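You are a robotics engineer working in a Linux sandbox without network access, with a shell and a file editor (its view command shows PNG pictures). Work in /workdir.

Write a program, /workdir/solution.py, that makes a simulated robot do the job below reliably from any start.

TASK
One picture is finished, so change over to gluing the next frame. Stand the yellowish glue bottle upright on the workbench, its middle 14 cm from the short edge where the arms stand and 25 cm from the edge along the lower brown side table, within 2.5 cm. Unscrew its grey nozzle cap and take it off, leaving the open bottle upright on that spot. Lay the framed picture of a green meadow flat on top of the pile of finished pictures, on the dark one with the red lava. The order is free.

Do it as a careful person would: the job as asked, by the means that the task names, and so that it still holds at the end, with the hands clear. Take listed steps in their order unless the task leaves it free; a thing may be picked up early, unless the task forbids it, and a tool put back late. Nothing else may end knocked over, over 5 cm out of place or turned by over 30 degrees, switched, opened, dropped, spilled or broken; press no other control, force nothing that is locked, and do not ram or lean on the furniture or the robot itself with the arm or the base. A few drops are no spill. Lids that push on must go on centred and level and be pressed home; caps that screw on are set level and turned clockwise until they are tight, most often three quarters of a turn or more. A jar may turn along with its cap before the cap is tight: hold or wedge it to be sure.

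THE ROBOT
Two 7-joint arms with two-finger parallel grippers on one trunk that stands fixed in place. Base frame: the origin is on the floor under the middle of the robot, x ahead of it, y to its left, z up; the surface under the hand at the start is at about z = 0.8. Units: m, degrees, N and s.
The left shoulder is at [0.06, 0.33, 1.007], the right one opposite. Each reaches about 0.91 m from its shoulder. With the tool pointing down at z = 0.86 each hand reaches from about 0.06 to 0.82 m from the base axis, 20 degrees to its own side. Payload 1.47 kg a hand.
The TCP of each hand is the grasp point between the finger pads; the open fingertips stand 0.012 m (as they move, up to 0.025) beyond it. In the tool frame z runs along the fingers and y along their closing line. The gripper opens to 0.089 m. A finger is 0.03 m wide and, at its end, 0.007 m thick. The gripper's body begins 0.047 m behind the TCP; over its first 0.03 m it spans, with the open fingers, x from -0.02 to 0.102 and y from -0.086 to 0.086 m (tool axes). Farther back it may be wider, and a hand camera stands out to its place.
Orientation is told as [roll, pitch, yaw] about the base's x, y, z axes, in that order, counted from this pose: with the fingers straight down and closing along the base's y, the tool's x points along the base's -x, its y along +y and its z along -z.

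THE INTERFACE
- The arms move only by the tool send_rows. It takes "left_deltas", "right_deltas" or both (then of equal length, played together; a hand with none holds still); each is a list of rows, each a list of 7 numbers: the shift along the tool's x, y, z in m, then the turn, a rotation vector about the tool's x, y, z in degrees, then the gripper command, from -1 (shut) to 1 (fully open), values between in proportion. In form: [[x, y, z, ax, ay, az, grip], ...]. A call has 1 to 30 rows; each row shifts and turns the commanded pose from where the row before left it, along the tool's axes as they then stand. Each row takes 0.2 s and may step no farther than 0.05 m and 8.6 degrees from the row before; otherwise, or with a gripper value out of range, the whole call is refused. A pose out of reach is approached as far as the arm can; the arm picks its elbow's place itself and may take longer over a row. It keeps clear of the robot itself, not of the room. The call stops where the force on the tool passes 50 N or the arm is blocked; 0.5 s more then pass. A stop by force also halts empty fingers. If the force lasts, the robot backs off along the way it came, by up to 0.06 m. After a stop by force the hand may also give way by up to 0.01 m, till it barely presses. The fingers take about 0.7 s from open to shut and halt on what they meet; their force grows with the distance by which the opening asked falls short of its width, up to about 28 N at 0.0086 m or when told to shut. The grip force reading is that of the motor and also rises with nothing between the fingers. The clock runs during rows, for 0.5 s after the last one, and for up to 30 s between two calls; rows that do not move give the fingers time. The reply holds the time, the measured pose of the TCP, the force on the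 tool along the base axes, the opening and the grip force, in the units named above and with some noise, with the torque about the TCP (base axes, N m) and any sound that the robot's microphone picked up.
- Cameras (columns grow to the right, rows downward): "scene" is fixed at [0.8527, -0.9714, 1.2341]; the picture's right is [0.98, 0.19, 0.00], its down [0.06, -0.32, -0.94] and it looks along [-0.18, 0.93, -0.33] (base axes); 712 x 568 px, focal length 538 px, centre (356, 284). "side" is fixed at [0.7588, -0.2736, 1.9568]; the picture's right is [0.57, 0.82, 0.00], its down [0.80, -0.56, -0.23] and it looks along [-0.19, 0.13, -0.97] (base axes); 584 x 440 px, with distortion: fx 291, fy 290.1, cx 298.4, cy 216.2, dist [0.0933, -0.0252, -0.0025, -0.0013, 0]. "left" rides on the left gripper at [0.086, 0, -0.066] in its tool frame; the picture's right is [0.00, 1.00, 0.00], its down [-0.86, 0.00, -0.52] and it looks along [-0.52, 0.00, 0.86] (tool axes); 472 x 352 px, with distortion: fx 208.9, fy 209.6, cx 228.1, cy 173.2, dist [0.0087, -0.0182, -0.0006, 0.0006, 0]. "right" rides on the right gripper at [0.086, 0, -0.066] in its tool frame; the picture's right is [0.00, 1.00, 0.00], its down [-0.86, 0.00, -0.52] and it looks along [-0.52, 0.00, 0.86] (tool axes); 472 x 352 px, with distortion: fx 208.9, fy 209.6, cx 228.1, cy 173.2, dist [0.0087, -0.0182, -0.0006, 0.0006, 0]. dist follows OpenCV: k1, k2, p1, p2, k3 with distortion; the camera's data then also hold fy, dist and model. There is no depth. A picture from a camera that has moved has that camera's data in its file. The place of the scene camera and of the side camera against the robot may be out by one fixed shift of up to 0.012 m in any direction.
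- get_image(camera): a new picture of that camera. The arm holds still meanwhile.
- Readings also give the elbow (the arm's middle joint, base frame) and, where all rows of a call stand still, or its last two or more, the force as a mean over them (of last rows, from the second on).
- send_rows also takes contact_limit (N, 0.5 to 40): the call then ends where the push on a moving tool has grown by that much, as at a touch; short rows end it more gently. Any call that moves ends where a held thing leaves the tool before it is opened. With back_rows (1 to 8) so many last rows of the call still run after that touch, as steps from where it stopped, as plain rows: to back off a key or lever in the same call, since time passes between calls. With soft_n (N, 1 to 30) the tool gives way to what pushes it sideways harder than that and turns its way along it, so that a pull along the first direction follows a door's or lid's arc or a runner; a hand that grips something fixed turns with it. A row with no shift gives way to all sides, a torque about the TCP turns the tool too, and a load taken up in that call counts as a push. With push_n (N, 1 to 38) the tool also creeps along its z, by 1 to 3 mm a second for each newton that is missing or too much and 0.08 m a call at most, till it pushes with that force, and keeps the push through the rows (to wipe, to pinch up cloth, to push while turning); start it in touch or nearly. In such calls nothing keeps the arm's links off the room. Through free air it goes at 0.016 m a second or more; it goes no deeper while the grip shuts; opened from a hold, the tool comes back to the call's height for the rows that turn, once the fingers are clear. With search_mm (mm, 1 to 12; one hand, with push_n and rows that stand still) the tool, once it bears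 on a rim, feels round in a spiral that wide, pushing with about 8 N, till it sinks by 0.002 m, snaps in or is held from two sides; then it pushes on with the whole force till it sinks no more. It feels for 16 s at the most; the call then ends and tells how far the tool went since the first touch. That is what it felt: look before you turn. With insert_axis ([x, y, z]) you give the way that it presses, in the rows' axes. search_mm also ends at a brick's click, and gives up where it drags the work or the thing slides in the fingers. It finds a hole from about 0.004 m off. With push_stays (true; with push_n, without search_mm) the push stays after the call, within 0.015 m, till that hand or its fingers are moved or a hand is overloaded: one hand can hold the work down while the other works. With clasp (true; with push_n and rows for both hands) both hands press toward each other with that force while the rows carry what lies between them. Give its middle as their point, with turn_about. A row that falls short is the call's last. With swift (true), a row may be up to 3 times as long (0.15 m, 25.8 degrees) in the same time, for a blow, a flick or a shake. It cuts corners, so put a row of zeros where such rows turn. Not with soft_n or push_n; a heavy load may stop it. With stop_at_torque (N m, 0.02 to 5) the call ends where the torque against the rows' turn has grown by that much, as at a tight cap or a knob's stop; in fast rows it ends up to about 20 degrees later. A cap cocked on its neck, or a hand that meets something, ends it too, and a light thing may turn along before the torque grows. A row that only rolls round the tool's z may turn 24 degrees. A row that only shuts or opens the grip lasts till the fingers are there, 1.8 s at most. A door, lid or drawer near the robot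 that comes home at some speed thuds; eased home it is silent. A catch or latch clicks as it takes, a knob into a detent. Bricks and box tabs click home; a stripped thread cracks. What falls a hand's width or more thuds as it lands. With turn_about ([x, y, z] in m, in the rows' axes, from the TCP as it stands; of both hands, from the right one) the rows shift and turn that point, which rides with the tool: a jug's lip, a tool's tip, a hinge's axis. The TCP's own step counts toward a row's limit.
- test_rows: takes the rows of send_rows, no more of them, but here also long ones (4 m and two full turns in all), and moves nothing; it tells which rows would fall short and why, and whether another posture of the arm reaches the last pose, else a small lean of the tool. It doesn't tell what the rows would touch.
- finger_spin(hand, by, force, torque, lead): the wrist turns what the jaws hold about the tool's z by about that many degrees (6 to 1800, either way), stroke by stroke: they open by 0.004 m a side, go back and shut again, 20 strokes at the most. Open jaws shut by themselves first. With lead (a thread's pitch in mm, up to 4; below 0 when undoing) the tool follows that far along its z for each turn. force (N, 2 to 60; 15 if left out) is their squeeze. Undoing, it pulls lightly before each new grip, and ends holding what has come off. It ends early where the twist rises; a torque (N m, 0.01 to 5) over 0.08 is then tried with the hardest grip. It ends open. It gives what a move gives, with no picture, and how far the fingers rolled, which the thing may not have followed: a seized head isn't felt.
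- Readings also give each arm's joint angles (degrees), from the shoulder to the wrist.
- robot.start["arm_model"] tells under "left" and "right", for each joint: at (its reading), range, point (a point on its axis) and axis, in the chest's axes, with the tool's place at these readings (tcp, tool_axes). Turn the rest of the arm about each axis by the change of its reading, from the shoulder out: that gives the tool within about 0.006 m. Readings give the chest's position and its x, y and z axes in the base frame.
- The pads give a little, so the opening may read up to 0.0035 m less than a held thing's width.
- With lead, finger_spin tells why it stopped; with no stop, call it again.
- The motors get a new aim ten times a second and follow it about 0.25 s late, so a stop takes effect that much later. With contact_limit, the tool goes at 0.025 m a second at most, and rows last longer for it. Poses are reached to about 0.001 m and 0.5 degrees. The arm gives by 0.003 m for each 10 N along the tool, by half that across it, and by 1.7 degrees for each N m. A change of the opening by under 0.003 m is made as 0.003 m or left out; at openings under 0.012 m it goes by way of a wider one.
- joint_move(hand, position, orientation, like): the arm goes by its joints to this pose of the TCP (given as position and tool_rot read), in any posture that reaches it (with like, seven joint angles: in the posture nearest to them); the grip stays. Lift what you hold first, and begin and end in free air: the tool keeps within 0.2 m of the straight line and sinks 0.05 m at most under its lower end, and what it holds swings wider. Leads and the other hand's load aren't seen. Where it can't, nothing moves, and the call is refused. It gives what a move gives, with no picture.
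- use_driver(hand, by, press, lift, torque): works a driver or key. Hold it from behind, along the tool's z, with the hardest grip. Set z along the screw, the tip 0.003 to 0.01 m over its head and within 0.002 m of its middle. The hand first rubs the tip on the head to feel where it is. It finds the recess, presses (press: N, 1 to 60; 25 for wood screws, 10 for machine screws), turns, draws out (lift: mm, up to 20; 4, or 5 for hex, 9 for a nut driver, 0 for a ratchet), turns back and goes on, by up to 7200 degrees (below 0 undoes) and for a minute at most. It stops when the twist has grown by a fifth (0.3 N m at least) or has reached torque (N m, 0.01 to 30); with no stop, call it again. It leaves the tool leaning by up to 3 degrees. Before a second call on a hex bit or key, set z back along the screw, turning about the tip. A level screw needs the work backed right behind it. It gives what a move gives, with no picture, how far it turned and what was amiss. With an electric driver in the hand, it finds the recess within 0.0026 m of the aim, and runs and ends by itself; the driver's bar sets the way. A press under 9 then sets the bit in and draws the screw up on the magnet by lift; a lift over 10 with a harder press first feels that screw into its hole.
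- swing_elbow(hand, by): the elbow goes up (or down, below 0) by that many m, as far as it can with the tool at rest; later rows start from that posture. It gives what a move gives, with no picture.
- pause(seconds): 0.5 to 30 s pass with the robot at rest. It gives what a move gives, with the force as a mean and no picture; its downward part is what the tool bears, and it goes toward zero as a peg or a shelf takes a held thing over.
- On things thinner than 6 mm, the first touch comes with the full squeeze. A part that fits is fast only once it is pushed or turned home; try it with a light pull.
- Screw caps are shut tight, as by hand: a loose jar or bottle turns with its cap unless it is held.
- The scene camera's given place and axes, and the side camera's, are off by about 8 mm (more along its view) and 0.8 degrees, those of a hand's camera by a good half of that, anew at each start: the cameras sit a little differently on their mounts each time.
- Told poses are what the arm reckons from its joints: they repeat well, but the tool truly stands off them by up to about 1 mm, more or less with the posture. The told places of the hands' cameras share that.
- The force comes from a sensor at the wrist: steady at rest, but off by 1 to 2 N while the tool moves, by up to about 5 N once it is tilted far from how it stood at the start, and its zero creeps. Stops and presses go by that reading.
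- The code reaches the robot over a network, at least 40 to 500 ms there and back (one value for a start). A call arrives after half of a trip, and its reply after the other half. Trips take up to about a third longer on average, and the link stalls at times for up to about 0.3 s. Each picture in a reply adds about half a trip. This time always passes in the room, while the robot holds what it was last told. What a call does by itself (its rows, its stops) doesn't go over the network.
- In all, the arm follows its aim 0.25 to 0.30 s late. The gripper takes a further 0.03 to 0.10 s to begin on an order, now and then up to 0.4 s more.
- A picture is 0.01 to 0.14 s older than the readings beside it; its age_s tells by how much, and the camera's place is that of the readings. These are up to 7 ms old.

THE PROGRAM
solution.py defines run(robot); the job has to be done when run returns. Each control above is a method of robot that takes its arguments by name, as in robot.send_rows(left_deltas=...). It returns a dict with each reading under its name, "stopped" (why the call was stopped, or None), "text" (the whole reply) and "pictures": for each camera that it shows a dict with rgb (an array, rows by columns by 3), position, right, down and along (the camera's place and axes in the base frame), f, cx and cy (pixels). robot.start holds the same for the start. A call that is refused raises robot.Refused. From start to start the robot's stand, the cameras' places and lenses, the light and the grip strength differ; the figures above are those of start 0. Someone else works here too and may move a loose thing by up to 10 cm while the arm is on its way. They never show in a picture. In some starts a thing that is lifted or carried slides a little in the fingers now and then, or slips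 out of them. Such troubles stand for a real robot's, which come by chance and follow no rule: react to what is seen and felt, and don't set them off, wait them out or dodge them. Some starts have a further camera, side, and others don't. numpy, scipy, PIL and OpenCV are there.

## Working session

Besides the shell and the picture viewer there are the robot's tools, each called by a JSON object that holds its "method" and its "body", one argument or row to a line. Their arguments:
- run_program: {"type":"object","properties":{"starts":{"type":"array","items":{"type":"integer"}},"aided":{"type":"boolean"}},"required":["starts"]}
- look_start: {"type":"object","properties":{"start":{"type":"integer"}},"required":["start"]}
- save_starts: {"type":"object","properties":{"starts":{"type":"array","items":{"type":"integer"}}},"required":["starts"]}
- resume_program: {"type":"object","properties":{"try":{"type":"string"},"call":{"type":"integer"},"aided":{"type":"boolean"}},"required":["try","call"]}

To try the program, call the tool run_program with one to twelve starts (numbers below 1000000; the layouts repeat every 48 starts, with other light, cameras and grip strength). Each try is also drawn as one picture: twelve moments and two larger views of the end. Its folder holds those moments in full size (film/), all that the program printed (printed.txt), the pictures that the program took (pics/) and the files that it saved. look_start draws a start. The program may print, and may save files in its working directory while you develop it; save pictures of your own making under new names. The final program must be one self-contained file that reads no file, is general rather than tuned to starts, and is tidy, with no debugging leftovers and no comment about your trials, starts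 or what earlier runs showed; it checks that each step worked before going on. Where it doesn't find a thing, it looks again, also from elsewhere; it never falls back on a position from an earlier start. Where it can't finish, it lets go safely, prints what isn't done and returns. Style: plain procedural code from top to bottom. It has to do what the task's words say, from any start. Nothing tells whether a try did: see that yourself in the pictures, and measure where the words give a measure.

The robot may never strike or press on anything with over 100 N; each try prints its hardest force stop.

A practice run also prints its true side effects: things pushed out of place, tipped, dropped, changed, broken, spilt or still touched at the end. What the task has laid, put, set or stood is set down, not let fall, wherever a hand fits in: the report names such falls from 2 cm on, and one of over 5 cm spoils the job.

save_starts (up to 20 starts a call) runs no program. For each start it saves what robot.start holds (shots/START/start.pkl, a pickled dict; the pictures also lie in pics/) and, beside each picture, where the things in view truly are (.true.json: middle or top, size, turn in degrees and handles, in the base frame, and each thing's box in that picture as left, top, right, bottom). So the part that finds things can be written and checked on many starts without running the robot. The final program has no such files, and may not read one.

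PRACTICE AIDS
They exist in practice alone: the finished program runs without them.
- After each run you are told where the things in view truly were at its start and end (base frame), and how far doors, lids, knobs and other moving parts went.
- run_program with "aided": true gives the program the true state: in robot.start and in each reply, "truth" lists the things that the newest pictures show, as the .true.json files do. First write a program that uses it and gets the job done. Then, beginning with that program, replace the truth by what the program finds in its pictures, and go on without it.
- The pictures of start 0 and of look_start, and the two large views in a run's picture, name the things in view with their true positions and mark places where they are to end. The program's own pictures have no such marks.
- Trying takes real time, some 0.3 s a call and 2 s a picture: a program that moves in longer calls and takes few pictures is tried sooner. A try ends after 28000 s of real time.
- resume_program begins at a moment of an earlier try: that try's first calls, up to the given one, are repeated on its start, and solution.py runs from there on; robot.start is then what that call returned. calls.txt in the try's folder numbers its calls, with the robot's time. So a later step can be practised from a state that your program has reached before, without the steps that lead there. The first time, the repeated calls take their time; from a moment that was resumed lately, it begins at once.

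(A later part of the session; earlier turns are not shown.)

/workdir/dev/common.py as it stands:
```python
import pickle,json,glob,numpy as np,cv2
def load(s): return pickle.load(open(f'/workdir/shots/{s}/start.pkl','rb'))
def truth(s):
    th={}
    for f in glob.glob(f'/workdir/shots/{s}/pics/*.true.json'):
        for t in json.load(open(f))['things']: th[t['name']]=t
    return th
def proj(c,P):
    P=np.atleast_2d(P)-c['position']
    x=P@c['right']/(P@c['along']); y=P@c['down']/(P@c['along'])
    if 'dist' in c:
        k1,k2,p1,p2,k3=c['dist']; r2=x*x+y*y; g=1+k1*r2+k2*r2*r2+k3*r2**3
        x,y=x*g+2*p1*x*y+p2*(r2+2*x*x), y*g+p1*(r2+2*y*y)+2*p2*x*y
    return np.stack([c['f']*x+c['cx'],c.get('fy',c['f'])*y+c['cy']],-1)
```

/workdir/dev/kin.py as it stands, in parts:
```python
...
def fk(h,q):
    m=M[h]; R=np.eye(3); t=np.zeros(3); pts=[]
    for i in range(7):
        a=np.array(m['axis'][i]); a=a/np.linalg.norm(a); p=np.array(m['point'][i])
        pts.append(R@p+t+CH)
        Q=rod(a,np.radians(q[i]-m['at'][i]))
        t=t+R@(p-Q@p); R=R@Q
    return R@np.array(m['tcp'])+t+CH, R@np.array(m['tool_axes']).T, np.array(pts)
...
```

View /workdir/runs/021_start8/film.png

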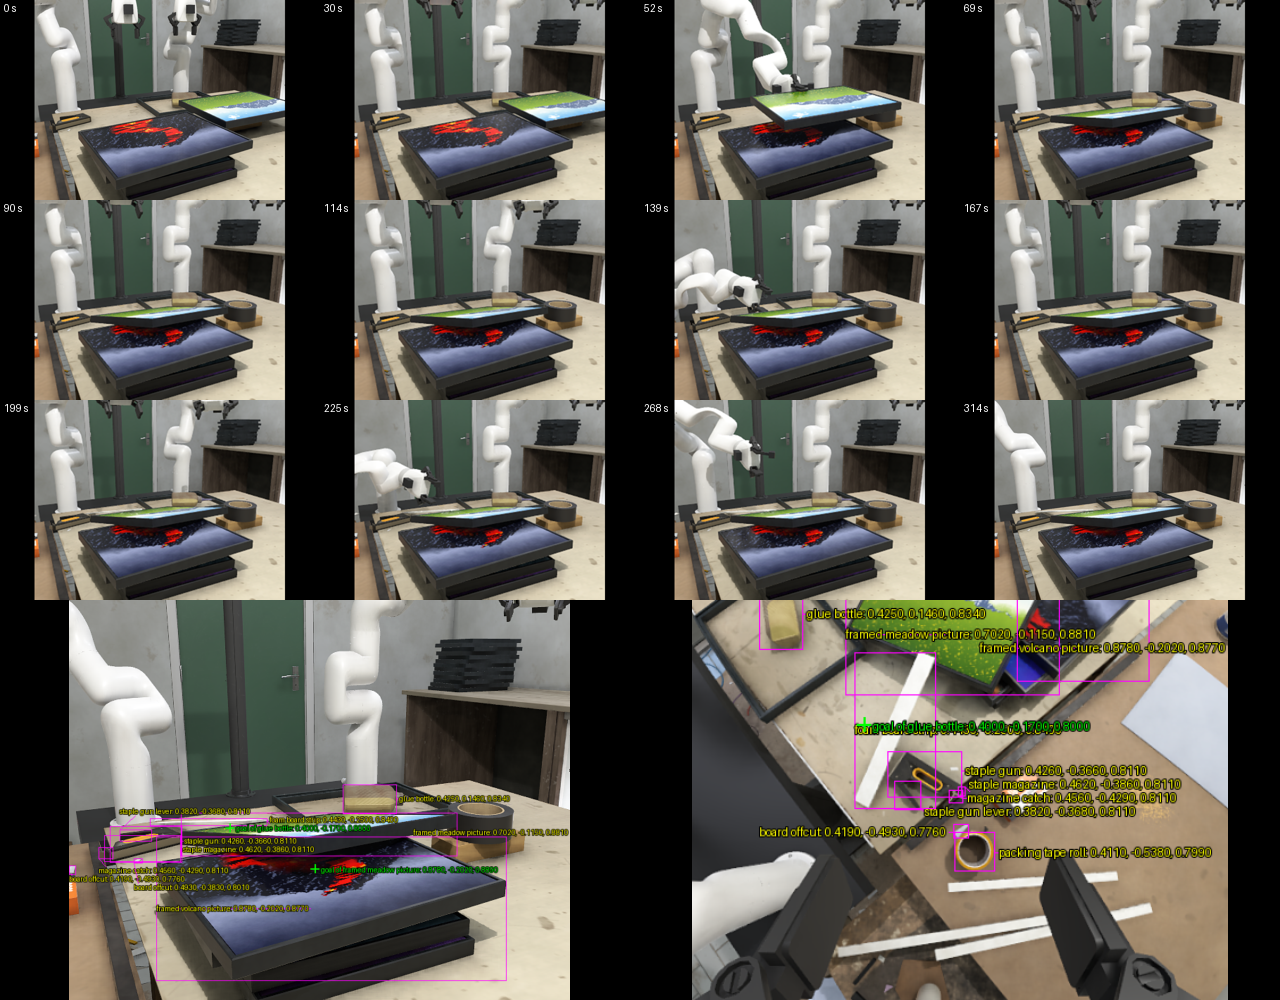

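View /workdir/runs/021_start6/film.png

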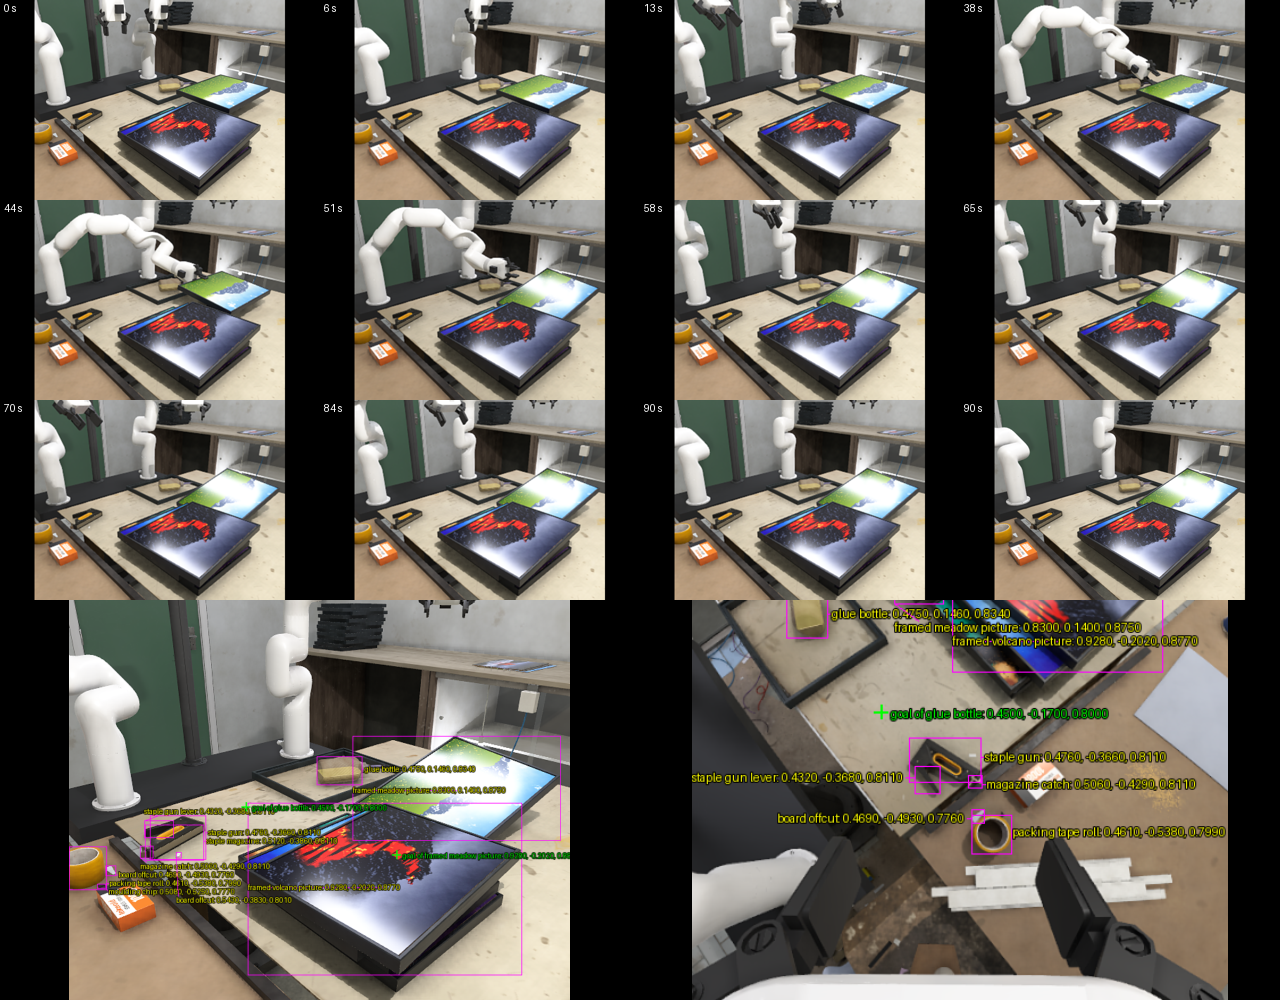

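```bash
cd /workdir; sed -n '/!!! dropped/,$p' runs/021_start5/log.txt | grep -v "image\|glue bottle" | cut -c1-170 | sed -n '1,42p'; sed -n '/finge/,/!!!/p' runs/021_start5/log.txt | grep "nozzle"
```

```text
!!! dropped
71 withdraw send_ r t169 [0.3968, -0.1677, 0.992] [0.2, 0.0, 168.5] F [0.0, 0.1, -0.3] M [-0.01, 0.01, -0.01] o 0.0889 0.1 q [8, -20, 16, 132, 6, 68, 32]  
72 withdraw send_ r t170 [0.3965, -0.1678, 1.0621] [0.2, 0.1, 168.5] F [-0.1, 0.1, -0.1] M [0.0, -0.03, 0.01] o 0.0889 0.0 q [8, -21, 15, 122, 5, 79, 32]  
73 withdraw send_ r t172 [0.3964, -0.1678, 1.0697] [0.2, 0.0, 168.5] F [0.0, 0.0, 0.0] M [0.01, -0.01, 0.0] o 0.0889 0.1 q [8, -21, 15, 120, 5, 80, 32]  
74 sight_held_bottle joint r t174 [0.3926, -0.1673, 1.1101] [-0.1, -0.2, -110.0] F [0.3, 0.2, -0.1] M [-0.01, 0.03, -0.01] o 0.0889 0.1 q [27, -20, -1, 114, 0, 87, -44]  
76 sight_held_bottle send_ r t176 [0.3924, -0.1672, 1.1102] [0.0, 0.0, 160.0] F [0.1, 0.0, 0.2] M [0.01, 0.01, 0.01] o 0.0889 0.1 q [13, -21, 10, 114, 4, 87, 42]  
        > nozzle cap ([0.396, -0.168, 0.962], -65.0, 0)
78 sight_held_bottle send_ r t179 [0.3925, -0.1673, 1.1101] [0.0, -0.2, 69.7] F [0.1, 0.4, -0.1] M [-0.05, 0.02, 0.0] o 0.0889 0.0 q [-3, -22, 22, 114, 8, 87, 128]  
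        > nozzle cap ([0.397, -0.168, 0.962], -65.0, 0)
        > nozzle cap ([0.396, -0.168, 0.962], -65.0, 0)
    = fit_bottle (array([ 0.3964, -0.1715,  0.8496]), 82, np.float64(2.8), [[0.6499999761581421, 0.7099999785423279], [0.75, 0.7699999809265137], [0.7400000095367432, 0.6
80 seat_on_cap send_ r t181 [0.3924, -0.1672, 1.1099] [0.0, -0.2, 70.1] F [0.1, 0.1, 0.1] M [-0.02, 0.01, -0.01] o 0.0889 0.2 q [-2, -22, 22, 114, 8, 87, 128]  
        > nozzle cap ([0.397, -0.168, 0.962], -65.0, 0)
81 seat_on_cap send_ r t183 [0.3974, -0.1673, 0.9892] [-0.2, 0.2, 70.1] F [0.1, -0.2, 0.1] M [0.03, 0.02, 0.0] o 0.055 0.0 q [-2, -21, 25, 132, 9, 67, 128]  
        > nozzle cap ([0.396, -0.168, 0.962], -65.0, 0)
82 seat_on_cap send_ r t187 [0.3977, -0.1674, 0.9536] [-0.2, 0.1, 70.1] F [-0.3, -0.2, 0.4] M [0.04, -0.03, 0.01] o 0.055 0.0 q [-2, -19, 26, 137, 9, 61, 128] STOP stoppe
        > nozzle cap ([0.397, -0.168, 0.962], -65.0, 0)
83 seat_on_cap send_ r t188 [0.3974, -0.1675, 0.9554] [-0.2, 0.1, 70.1] F [0.0, -0.1, -0.1] M [0.02, -0.01, 0.01] o 0.055 0.1 q [-2, -20, 26, 137, 9, 61, 128]  
84 loosen_cap send_ r t190 [0.3974, -0.1674, 0.9554] [-0.2, 0.1, 70.1] F [-0.1, -0.1, -0.1] M [0.01, -0.02, 0.0] o 0.055 0.1 q [-2, -20, 26, 137, 9, 61, 128]  
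85 loosen_cap send_ r t192 [0.3971, -0.1673, 0.9554] [-0.2, 0.2, 70.1] F [-0.4, 0.2, -0.1] M [0.01, 0.0, -0.01] o 0.0293 27.3 q [-2, -20, 26, 137, 9, 61, 128]  
86 loosen_cap send_ r t195 [0.3971, -0.168, 0.9564] [0.2, -0.4, -135.0] F [-1.0, -0.6, 0.1] M [0.01, 0.0, -0.5] o 0.0293 27.2 q [20, -18, 6, 136, 2, 61, -21]  
        > nozzle cap ([0.397, -0.168, 0.962], -61.0, 0)
87 loosen_cap send_ r t196 [0.3971, -0.1677, 0.9566] [0.1, -0.4, -134.0] F [0.2, 0.1, 0.0] M [0.0, 0.02, 0.0] o 0.0554 0.0 q [20, -18, 6, 136, 2, 61, -22]  
        > nozzle cap ([0.397, -0.168, 0.962], -62.0, 0)
88 loosen_cap send_ r t197 [0.397, -0.1677, 0.9598] [0.1, -0.4, -134.0] F [0.1, 0.2, 0.1] M [-0.02, 0.02, -0.01] o 0.0554 0.1 q [20, -18, 6, 136, 2, 62, -22]  
89 seat_on_cap send_ r t200 [0.3974, -0.1675, 0.96] [0.2, 0.0, 76.3] F [-0.3, -0.3, 0.3] M [0.05, -0.03, 0.0] o 0.0554 0.1 q [-2, -20, 25, 136, 9, 62, 122]  
90 seat_on_cap send_ r t201 [0.3975, -0.1674, 0.9598] [-0.2, 0.3, 69.9] F [-0.1, -0.1, 0.0] M [0.01, -0.02, -0.01] o 0.0554 0.0 q [-3, -20, 26, 136, 9, 62, 128]  
91 seat_on_cap send_ r t203 [0.3974, -0.1673, 0.9538] [-0.2, 0.3, 70.0] F [0.2, 0.4, 0.5] M [-0.02, 0.0, 0.0] o 0.0554 0.0 q [-3, -20, 26, 137, 9, 61, 128] STOP stopped i
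92 seat_on_cap send_ r t204 [0.397, -0.1675, 0.9556] [-0.2, 0.3, 69.9] F [-0.1, 0.0, 0.0] M [-0.01, -0.01, -0.01] o 0.0554 0.2 q [-3, -20, 26, 137, 9, 62, 128]  
93 loosen_cap send_ r t205 [0.3989, -0.1665, 0.9535] [-0.8, -0.2, 69.9] F [-3.1, -1.7, 13.6] M [0.06, -0.18, -0.01] o 0.0554 0.0 q [-3, -20, 26, 137, 10, 60, 128]  
        > nozzle cap ([0.398, -0.167, 0.962], -62.0, 1)
94 loosen_cap send_ r t207 [0.3982, -0.1664, 0.9531] [-0.3, -0.6, 70.0] F [-4.0, -0.2, 12.7] M [0.24, 0.07, -0.02] o 0.0293 27.5 q [-3, -20, 26, 137, 10, 60, 127]  
        > nozzle cap ([0.398, -0.168, 0.962], -62.0, 0)
95 loosen_cap send_ r t210 [0.399, -0.1664, 0.9532] [0.4, 0.7, -134.9] F [-2.3, 0.0, 11.1] M [0.1, 0.03, -0.53] o 0.0293 27.7 q [19, -18, 6, 137, 2, 59, -21]  
        > nozzle cap ([0.399, -0.167, 0.962], -60.0, 0)
96 loosen_cap send_ r t212 [0.3981, -0.1671, 0.9538] [0.3, 0.5, -135.3] F [-0.1, -0.1, 0.1] M [0.01, -0.02, -0.01] o 0.0554 0.1 q [19, -18, 6, 137, 2, 60, -21]  
        > nozzle cap ([0.397, -0.168, 0.962], -62.0, 0)
97 loosen_cap send_ r t213 [0.3964, -0.1674, 0.9597] [0.4, -0.2, -134.1] F [-0.1, 0.0, -0.1] M [0.0, -0.02, -0.01] o 0.0554 0.0 q [19, -18, 7, 136, 2, 62, -22]  
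98 seat_on_cap send_ r t216 [0.3968, -0.167, 0.9599] [-0.2, 0.3, 76.3] F [0.0, 0.2, -0.1] M [-0.02, -0.01, 0.01] o 0.0554 0.0 q [-3, -20, 26, 136, 10, 62, 122]  
99 seat_on_cap send_ r t217 [0.3972, -0.1673, 0.9599] [-0.2, -0.3, 70.2] F [0.3, 0.2, 0.2] M [-0.03, 0.03, 0.01] o 0.0554 0.1 q [-4, -20, 27, 136, 10, 62, 127]  
100 seat_on_cap send_ r t219 [0.3976, -0.1678, 0.9536] [-0.2, -0.3, 70.3] F [-0.5, 0.0, 0.5] M [0.01, -0.06, 0.01] o 0.0554 0.0 q [-4, -20, 27, 137, 10, 61, 127] STOP sto
101 seat_on_cap send_ r t220 [0.3975, -0.1675, 0.9557] [-0.2, -0.3, 70.3] F [0.0, 0.0, -0.2] M [-0.01, 0.0, -0.01] o 0.0554 0.1 q [-4, -20, 27, 137, 10, 61, 127]  
        > nozzle cap ([0.397, -0.169, 0.968], 77.0, 0)
        > nozzle cap ([0.396, -0.169, 0.998], 77.0, 0)
        > nozzle cap ([0.396, -0.167, 0.999], -65.0, 1)
        > nozzle cap ([0.396, -0.168, 0.999], -65.0, 1)
        > nozzle cap ([0.397, -0.168, 0.962], -65.0, 0)
```

```bash
cd /workdir/dev; cat > elb.py <<'E'
import sys,re,glob,numpy as np
from kin import fk
for f in sorted(glob.glob(sys.argv[1])):
    out={}
    for l in open(f):
        m=re.match(r'(\d+) (\S+) \S+ ([lr]) t.* q (\[[^\]]*\])',l)
        if m:
            h={'l':'left','r':'right'}[m[3]]; q=eval(m[4]); P=fk(h,q)[2]
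            e=(round(P[3][2],2),int(m[1]),m[2],q)
            out[h]=min(out.get(h,e),e)
    print(f.split('/')[-2],out)
E
python3 elb.py '/workdir/runs/02[01]_start*/log.txt' | cut -c1-200
```

```text
020_start24 {'right': (np.float64(1.17), 23, 'call', [57, 46, 0, 90, -119, 66, 52]), 'left': (np.float64(1.21), 68, 'call', [53, 37, 1, 78, 5, 73, 32])}
020_start25 {'right': (np.float64(1.18), 23, 'call', [80, 45, -23, 96, -106, 59, 58]), 'left': (np.float64(1.23), 68, 'call', [39, 33, 24, 88, -7, 69, 44])}
020_start26 {'right': (np.float64(1.17), 22, 'call', [54, 46, 3, 88, -112, 58, 46]), 'left': (np.float64(1.21), 68, 'call', [51, 37, 4, 78, 4, 73, 33])}
020_start27 {'right': (np.float64(1.17), 23, 'call', [57, 46, 0, 90, -118, 66, 52]), 'left': (np.float64(1.21), 68, 'call', [52, 36, 4, 79, 4, 72, 33])}
020_start28 {'right': (np.float64(1.17), 23, 'call', [57, 46, 1, 89, -118, 66, 52]), 'left': (np.float64(1.21), 68, 'call', [53, 37, 1, 78, 5, 73, 32])}
020_start29 {'right': (np.float64(1.17), 23, 'call', [57, 46, 0, 89, -118, 66, 52]), 'left': (np.float64(1.21), 68, 'call', [51, 37, 4, 78, 4, 73, 33])}
020_start30 {'right': (np.float64(1.17), 23, 'call', [57, 46, 0, 89, -118, 65, 52]), 'left': (np.float64(1.21), 68, 'call', [52, 37, 3, 78, 4, 73, 33])}
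020_start31 {'right': (np.float64(1.17), 23, 'call', [57, 46, 0, 90, -119, 65, 52]), 'left': (np.float64(1.21), 68, 'call', [54, 36, 1, 79, 6, 73, 32])}
020_start32 {'right': (np.float64(1.17), 23, 'call', [57, 46, 0, 90, -119, 65, 52]), 'left': (np.float64(1.21), 68, 'call', [54, 37, 1, 78, 6, 73, 32])}
020_start33 {'right': (np.float64(1.17), 23, 'call', [56, 46, 1, 90, -119, 66, 52]), 'left': (np.float64(1.21), 68, 'call', [51, 37, 4, 78, 4, 73, 34])}
020_start34 {'right': (np.float64(1.17), 23, 'call', [57, 46, 0, 89, -119, 65, 52]), 'left': (np.float64(1.21), 68, 'call', [51, 36, 4, 79, 4, 72, 33])}
020_start35 {'right': (np.float64(1.17), 22, 'call', [54, 46, 3, 88, -112, 58, 47]), 'left': (np.float64(1.21), 68, 'call', [54, 37, 1, 79, 6, 73, 32])}
021_start0 {'right': (np.float64(1.23), 3, 'survey', [31, -47, -50, 110, 1, 86, -64]), 'left': (np.float64(1.13), 38, 'withdraw', [52, 55, 9, 28, -10, 93, 36])}
021_start1 {'right': (np.float64(1.23), 3, 'survey', [31, -47, -50, 110, 2, 85, -64]), 'left': (np.float64(1.23), 75, 'carry', [60, 31, -3, 88, 8, 69, 34])}
021_start2 {'right': (np.float64(1.23), 3, 'survey', [31, -47, -50, 109, 1, 86, -64]), 'left': (np.float64(1.21), 54, 'carry', [49, 37, 6, 78, 2, 73, 34])}
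021_start3 {'right': (np.float64(1.23), 3, 'survey', [31, -47, -50, 110, 1, 85, -64]), 'left': (np.float64(1.12), 90, 'grasp_lying', [48, 57, 2, 37, 3, 94, 32])}
021_start4 {'right': (np.float64(1.23), 3, 'survey', [31, -47, -50, 110, 1, 85, -64]), 'left': (np.float64(1.23), 31, 'carry', [46, 31, 14, 88, -1, 69, 39])}
021_start5 {'right': (np.float64(1.23), 3, 'survey', [31, -47, -50, 110, 1, 85, -64]), 'left': (np.float64(1.21), 31, 'carry', [45, 38, 13, 77, -2, 74, 36])}
021_start6 {'right': (np.float64(1.15), 20, 'lift_meadow', [48, 51, 2, 76, -100, 43, 31]), 'left': (np.float64(1.3), 7, 'survey', [-14, 2, -26, 86, 55, 95, -91])}
021_start7 {'right': (np.float64(1.19), 20, 'lift_meadow', [70, 42, -17, 94, -91, 42, 41]), 'left': (np.float64(1.3), 7, 'survey', [-13, 2, -26, 87, 55, 94, -91])}
021_start8 {'right': (np.float64(0.86), 48, 'lift_meadow', [85, -116, -110, 152, -175, 45, -43]), 'left': (np.float64(1.3), 7, 'survey', [-12, 2, -27, 86, 55, 95, -91])}
```

```bash
cd /workdir; sed -n '/!!! dropped/,/sight_held/p' runs/021_start3/log.txt | grep -v "image\|nozzle cap" | sed 's/F \[.*\] o/o/' | cut -c1-190 | sed -n '1,75p'
```

```text
!!! dropped
36 withdraw send_ l t74 [0.4468, -0.1721, 0.894] [0.7, 49.7, 160.3] o 0.0888 0.0 q [80, 23, -27, 114, -79, 18, 110]  
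37 withdraw send_ l t76 [0.3984, -0.152, 0.9302] [0.2, 49.3, 160.4] o 0.0888 0.0 q [84, 12, -25, 123, -76, 26, 107]  
38 withdraw send_ l t78 [0.3973, -0.1516, 1.0691] [0.1, 49.3, 160.4] o 0.0888 0.0 q [83, -1, -20, 117, -57, 38, 81]  
39 rest_hands joint l t82 [0.5496, 0.4604, 1.2402] [-0.2, 53.9, 125.1] o 0.0888 0.1 q [-10, 2, -30, 87, 55, 94, -91]  
40 look_from joint r t85 [0.3297, -0.2802, 1.1994] [-0.2, 10.0, 179.8] o 0.0888 0.0 q [15, -41, -1, 115, -3, 96, 13]  
42 look_from joint r t88 [0.38, -0.5001, 1.2] [-0.1, 40.0, -130.0] o 0.0888 0.1 q [31, -47, -50, 110, 1, 86, -64]  
44 look_from joint l t93 [0.4, 0.0795, 1.1996] [-0.2, 25.0, 179.8] o 0.0888 0.1 q [42, -23, 3, 108, -17, 77, 46]  
    = fit_bottle (array([ 0.4564, -0.1808,  0.8276]), -22, np.float64(85.7), [[0.7400000095367432, 0.3799999952316284], [0.7099999785423279, 0.550000011920929], [0.8999999761581421, 0.540000
    = fit_bottle None 0.5s
46 stand_bottle joint l t99 [0.5501, 0.4601, 1.2404] [0.3, 54.1, 125.3] o 0.0888 0.1 q [-12, 2, -27, 87, 55, 94, -91]  
47 grasp_lying joint r t102 [0.4563, -0.1809, 1.0176] [0.1, -0.1, 158.3] o 0.0888 0.1 q [28, -10, -6, 120, -1, 71, 43]  
49 grasp_lying send_ r t104 [0.4911, -0.1948, 0.9223] [-0.1, -10.2, 158.3] o 0.0888 0.0 q [24, 6, -10, 117, 8, 66, 32]  
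    = fit_bottle (array([ 0.4604, -0.1825,  0.837 ]), -22, np.float64(90.8), [[0.9599999785423279, 0.8700000047683716], [0.9300000071525574, 0.9800000190734863]]) 0.3s
    = fit_bottle None 0.4s
51 grasp_lying send_ r t107 [0.4747, -0.1871, 0.8983] [-0.1, -9.7, 158.1] o 0.0888 0.1 q [25, 4, -9, 122, 8, 61, 34]  
52 grasp_lying send_ r t110 [0.465, -0.1857, 0.837] [0.0, -9.9, 158.1] o 0.0888 0.1 q [25, 9, -8, 128, 10, 51, 32]  
53 grasp_lying send_ r t112 [0.4655, -0.1856, 0.8376] [-0.1, -9.8, 158.1] o 0.0672 28.1 q [25, 9, -8, 128, 10, 51, 32]  
        > glue bottle ([0.458, -0.183, 0.834], -112.0, 90)
54 carry send_ r t114 [0.4649, -0.1855, 0.8771] [-0.1, -9.7, 158.1] o 0.0672 27.9 q [25, 5, -8, 126, 8, 57, 34]  
        > glue bottle ([0.458, -0.183, 0.873], -112.0, 90)
55 carry send_ r t116 [0.4298, -0.1307, 0.8805] [0.0, -9.7, 159.9] o 0.0672 27.8 q [29, 2, -4, 128, 8, 56, 40]  
        > glue bottle ([0.423, -0.128, 0.876], -111.0, 90)
56 withdraw send_ r t121 [0.4296, -0.1309, 0.8381] [0.0, -9.7, 159.9] o 0.0672 28.0 q [29, 7, -4, 131, 10, 50, 39] STOP stopped in row 24 (right hand): the force on the tool changed by as mu
        > glue bottle ([0.422, -0.129, 0.834], -111.0, 90)
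57 withdraw send_ r t123 [0.4296, -0.1308, 0.8379] [0.0, -9.8, 159.9] o 0.0883 0.1 q [29, 7, -4, 131, 10, 50, 39]  
        > glue bottle ([0.422, -0.128, 0.834], -110.0, 90)
58 withdraw send_ r t124 [0.4409, -0.1347, 0.9067] [0.0, -9.7, 159.8] o 0.0883 0.2 q [28, 1, -4, 125, 8, 61, 40]  
59 withdraw send_ r t127 [0.4402, -0.1349, 1.0697] [0.0, -9.7, 159.8] o 0.0883 0.0 q [27, -4, -4, 104, 6, 87, 43]  
60 rest_hands joint r t130 [0.3798, -0.5, 1.2001] [0.1, 40.0, -130.0] o 0.0883 0.0 q [31, -47, -50, 110, 1, 85, -64]  
61 look_from joint r t133 [0.3303, -0.2802, 1.1999] [0.0, 9.7, 180.0] o 0.0883 0.1 q [15, -40, -1, 115, -3, 96, 13]  
63 look_from joint r t136 [0.38, -0.5005, 1.2] [-0.1, 40.3, -130.1] o 0.0883 0.0 q [31, -47, -50, 110, 2, 85, -64]  
65 look_from joint l t140 [0.3998, 0.0793, 1.1999] [0.0, 24.9, 179.8] o 0.0888 0.0 q [42, -23, 3, 108, -16, 77, 46]  
    = fit_bottle (array([ 0.4229, -0.1301,  0.8276]), -19, np.float64(85.6), [[0.75, 0.7200000286102295], [0.6399999856948853, 0.550000011920929], [0.8799999952316284, 0.6100000143051147]]) 
    = fit_bottle None 0.6s
67 grasp_lying joint l t145 [0.4233, -0.1287, 1.0181] [-0.1, 0.2, 160.7] o 0.0888 0.1 q [49, 22, 3, 80, -1, 78, 33]  
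69 grasp_lying send_ l t148 [0.4569, -0.1446, 0.9223] [0.1, -10.2, 160.4] o 0.0888 0.0 q [46, 41, 4, 65, 3, 83, 29]  
    = fit_bottle (array([ 0.425 , -0.1304,  0.8358]), -20, np.float64(88.6), [[0.9200000166893005, 0.8399999737739563], [0.9100000262260437, 0.9800000190734863]]) 0.3s
    = fit_bottle None 0.3s
71 grasp_lying send_ l t151 [0.4397, -0.1351, 0.898] [-0.3, -9.9, 160.0] o 0.0888 0.0 q [46, 37, 4, 76, 2, 76, 29]  
72 grasp_lying send_ l t154 [0.4292, -0.1323, 0.8375] [-0.3, -9.9, 160.0] o 0.0888 0.0 q [47, 38, 4, 84, 2, 67, 29]  
73 grasp_lying send_ l t156 [0.4296, -0.1322, 0.8378] [0.0, -10.0, 160.1] o 0.0672 27.4 q [46, 38, 4, 84, 2, 67, 29]  
        > glue bottle ([0.422, -0.129, 0.834], -110.0, 90)
74 carry send_ l t158 [0.4296, -0.1321, 0.8771] [0.0, -10.2, 160.0] o 0.0672 27.8 q [46, 36, 4, 81, 3, 72, 29]  
        > glue bottle ([0.422, -0.129, 0.868], -111.0, 90)
75 carry send_ l t160 [0.4526, -0.1743, 0.8938] [0.8, -8.6, 159.9] o 0.012 0.0 q [48, 45, 5, 63, 2, 79, 31] STOP stopped in row 2 (left hand): the held thing left the tool; the comman 
        > glue bottle ([0.444, -0.173, 0.834], 72.0, 90)
76 withdraw send_ l t161 [0.4517, -0.1728, 0.894] [0.2, -8.6, 160.2] o 0.0 2.2 q [48, 45, 4, 63, 2, 80, 31] STOP stopped in row 1 (left hand): the force on the tool changed by as much 
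        > glue bottle ([0.444, -0.172, 0.834], 72.0, 90)
77 withdraw send_ l t162 [0.4513, -0.1721, 0.8941] [0.2, -9.3, 160.1] o 0.0221 0.0 q [48, 45, 5, 62, 2, 81, 31]  
78 withdraw send_ l t164 [0.4609, -0.1752, 0.9619] [0.2, -9.4, 160.2] o 0.0221 0.0 q [48, 50, 5, 43, 1, 95, 31]  
79 withdraw send_ l t166 [0.4598, -0.1738, 0.9942] [0.2, -9.4, 160.2] o 0.0221 0.2 q [48, 56, 5, 26, 1, 105, 32]  
80 rest_hands joint l t170 [0.5502, 0.4603, 1.2397] [0.1, 54.2, 125.3] o 0.0221 0.0 q [-19, 2, -20, 87, 55, 94, -91]  
81 rest_hands send_ l t172 [0.5501, 0.4601, 1.2396] [-0.1, 54.0, 124.9] o 0.0888 0.0 q [-19, 2, -20, 87, 55, 94, -91]  
82 look_from joint r t174 [0.3296, -0.2798, 1.1996] [0.1, 10.1, -179.9] o 0.0883 0.0 q [15, -41, -1, 115, -3, 96, 13]  
84 look_from joint r t178 [0.3805, -0.5003, 1.2002] [0.0, 39.8, -130.0] o 0.0883 0.0 q [31, -47, -50, 109, 1, 86, -64]  
86 look_from joint l t182 [0.3999, 0.0795, 1.1995] [-0.1, 25.0, 179.8] o 0.0888 0.1 q [42, -23, 3, 108, -16, 77, 46]  
    = fit_bottle (array([ 0.442 , -0.1727,  0.8281]), -17, np.float64(86.2), [[0.7699999809265137, 0.6200000047683716], [0.6800000071525574, 0.550000011920929], [0.8799999952316284, 0.589999
    = fit_bottle None 0.4s
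88 grasp_lying joint l t186 [0.442, -0.1724, 1.0168] [-0.1, -0.4, 162.5] o 0.0888 0.2 q [52, 34, 1, 61, 0, 85, 36]  
90 grasp_lying send_ l t188 [0.4777, -0.1848, 0.9266] [0.4, -9.3, 162.9] o 0.0888 0.3 q [48, 57, 2, 37, 3, 94, 32]  
    = fit_bottle (array([ 0.4467, -0.1741,  0.8358]), -17, np.float64(90.4), [[0.9300000071525574, 0.8799999952316284], [0.9200000166893005, 0.9800000190734863]]) 1.0s
    = fit_bottle None 0.3s
92 grasp_lying send_ l t191 [0.4615, -0.1777, 0.8951] [-0.1, -10.2, 162.5] o 0.0888 0.1 q [48, 50, 3, 54, 3, 85, 32]  
93 grasp_lying send_ l t194 [0.451, -0.1761, 0.8375] [-0.1, -10.3, 162.5] o 0.0888 0.2 q [49, 49, 3, 64, 4, 75, 32]  
94 grasp_lying send_ l t197 [0.4512, -0.1759, 0.838] [0.0, -10.2, 162.5] o 0.0672 27.6 q [49, 49, 3, 64, 4, 75, 32]  
        > glue bottle ([0.444, -0.173, 0.834], 72.0, 90)
95 carry send_ l t198 [0.4515, -0.1762, 0.8781] [-0.2, -10.2, 162.6] o 0.0672 28.3 q [49, 48, 3, 61, 3, 80, 33]  
        > glue bottle ([0.444, -0.173, 0.874], 73.0, 90)
96 carry send_ l t199 [0.4494, -0.1711, 0.8788] [-0.3, -10.2, 160.0] o 0.0672 27.1 q [48, 46, 3, 62, 3, 80, 30]  
        > glue bottle ([0.442, -0.168, 0.875], 70.0, 90)
97 set_upright send_ l t202 [0.4502, -0.1708, 0.8907] [0.2, 34.9, 160.2] o 0.0672 27.4 q [71, 23, -18, 112, -38, 21, 69]  
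        > glue bottle ([0.448, -0.169, 0.882], 148.0, 45)
98 set_upright send_ l t206 [0.4497, -0.1699, 0.8897] [-0.1, 80.0, 159.5] o 0.0672 27.8 q [113, 43, -55, 117, -117, 34, 170]  
        > glue bottle ([0.454, -0.171, 0.882], 151.0, 0)
```

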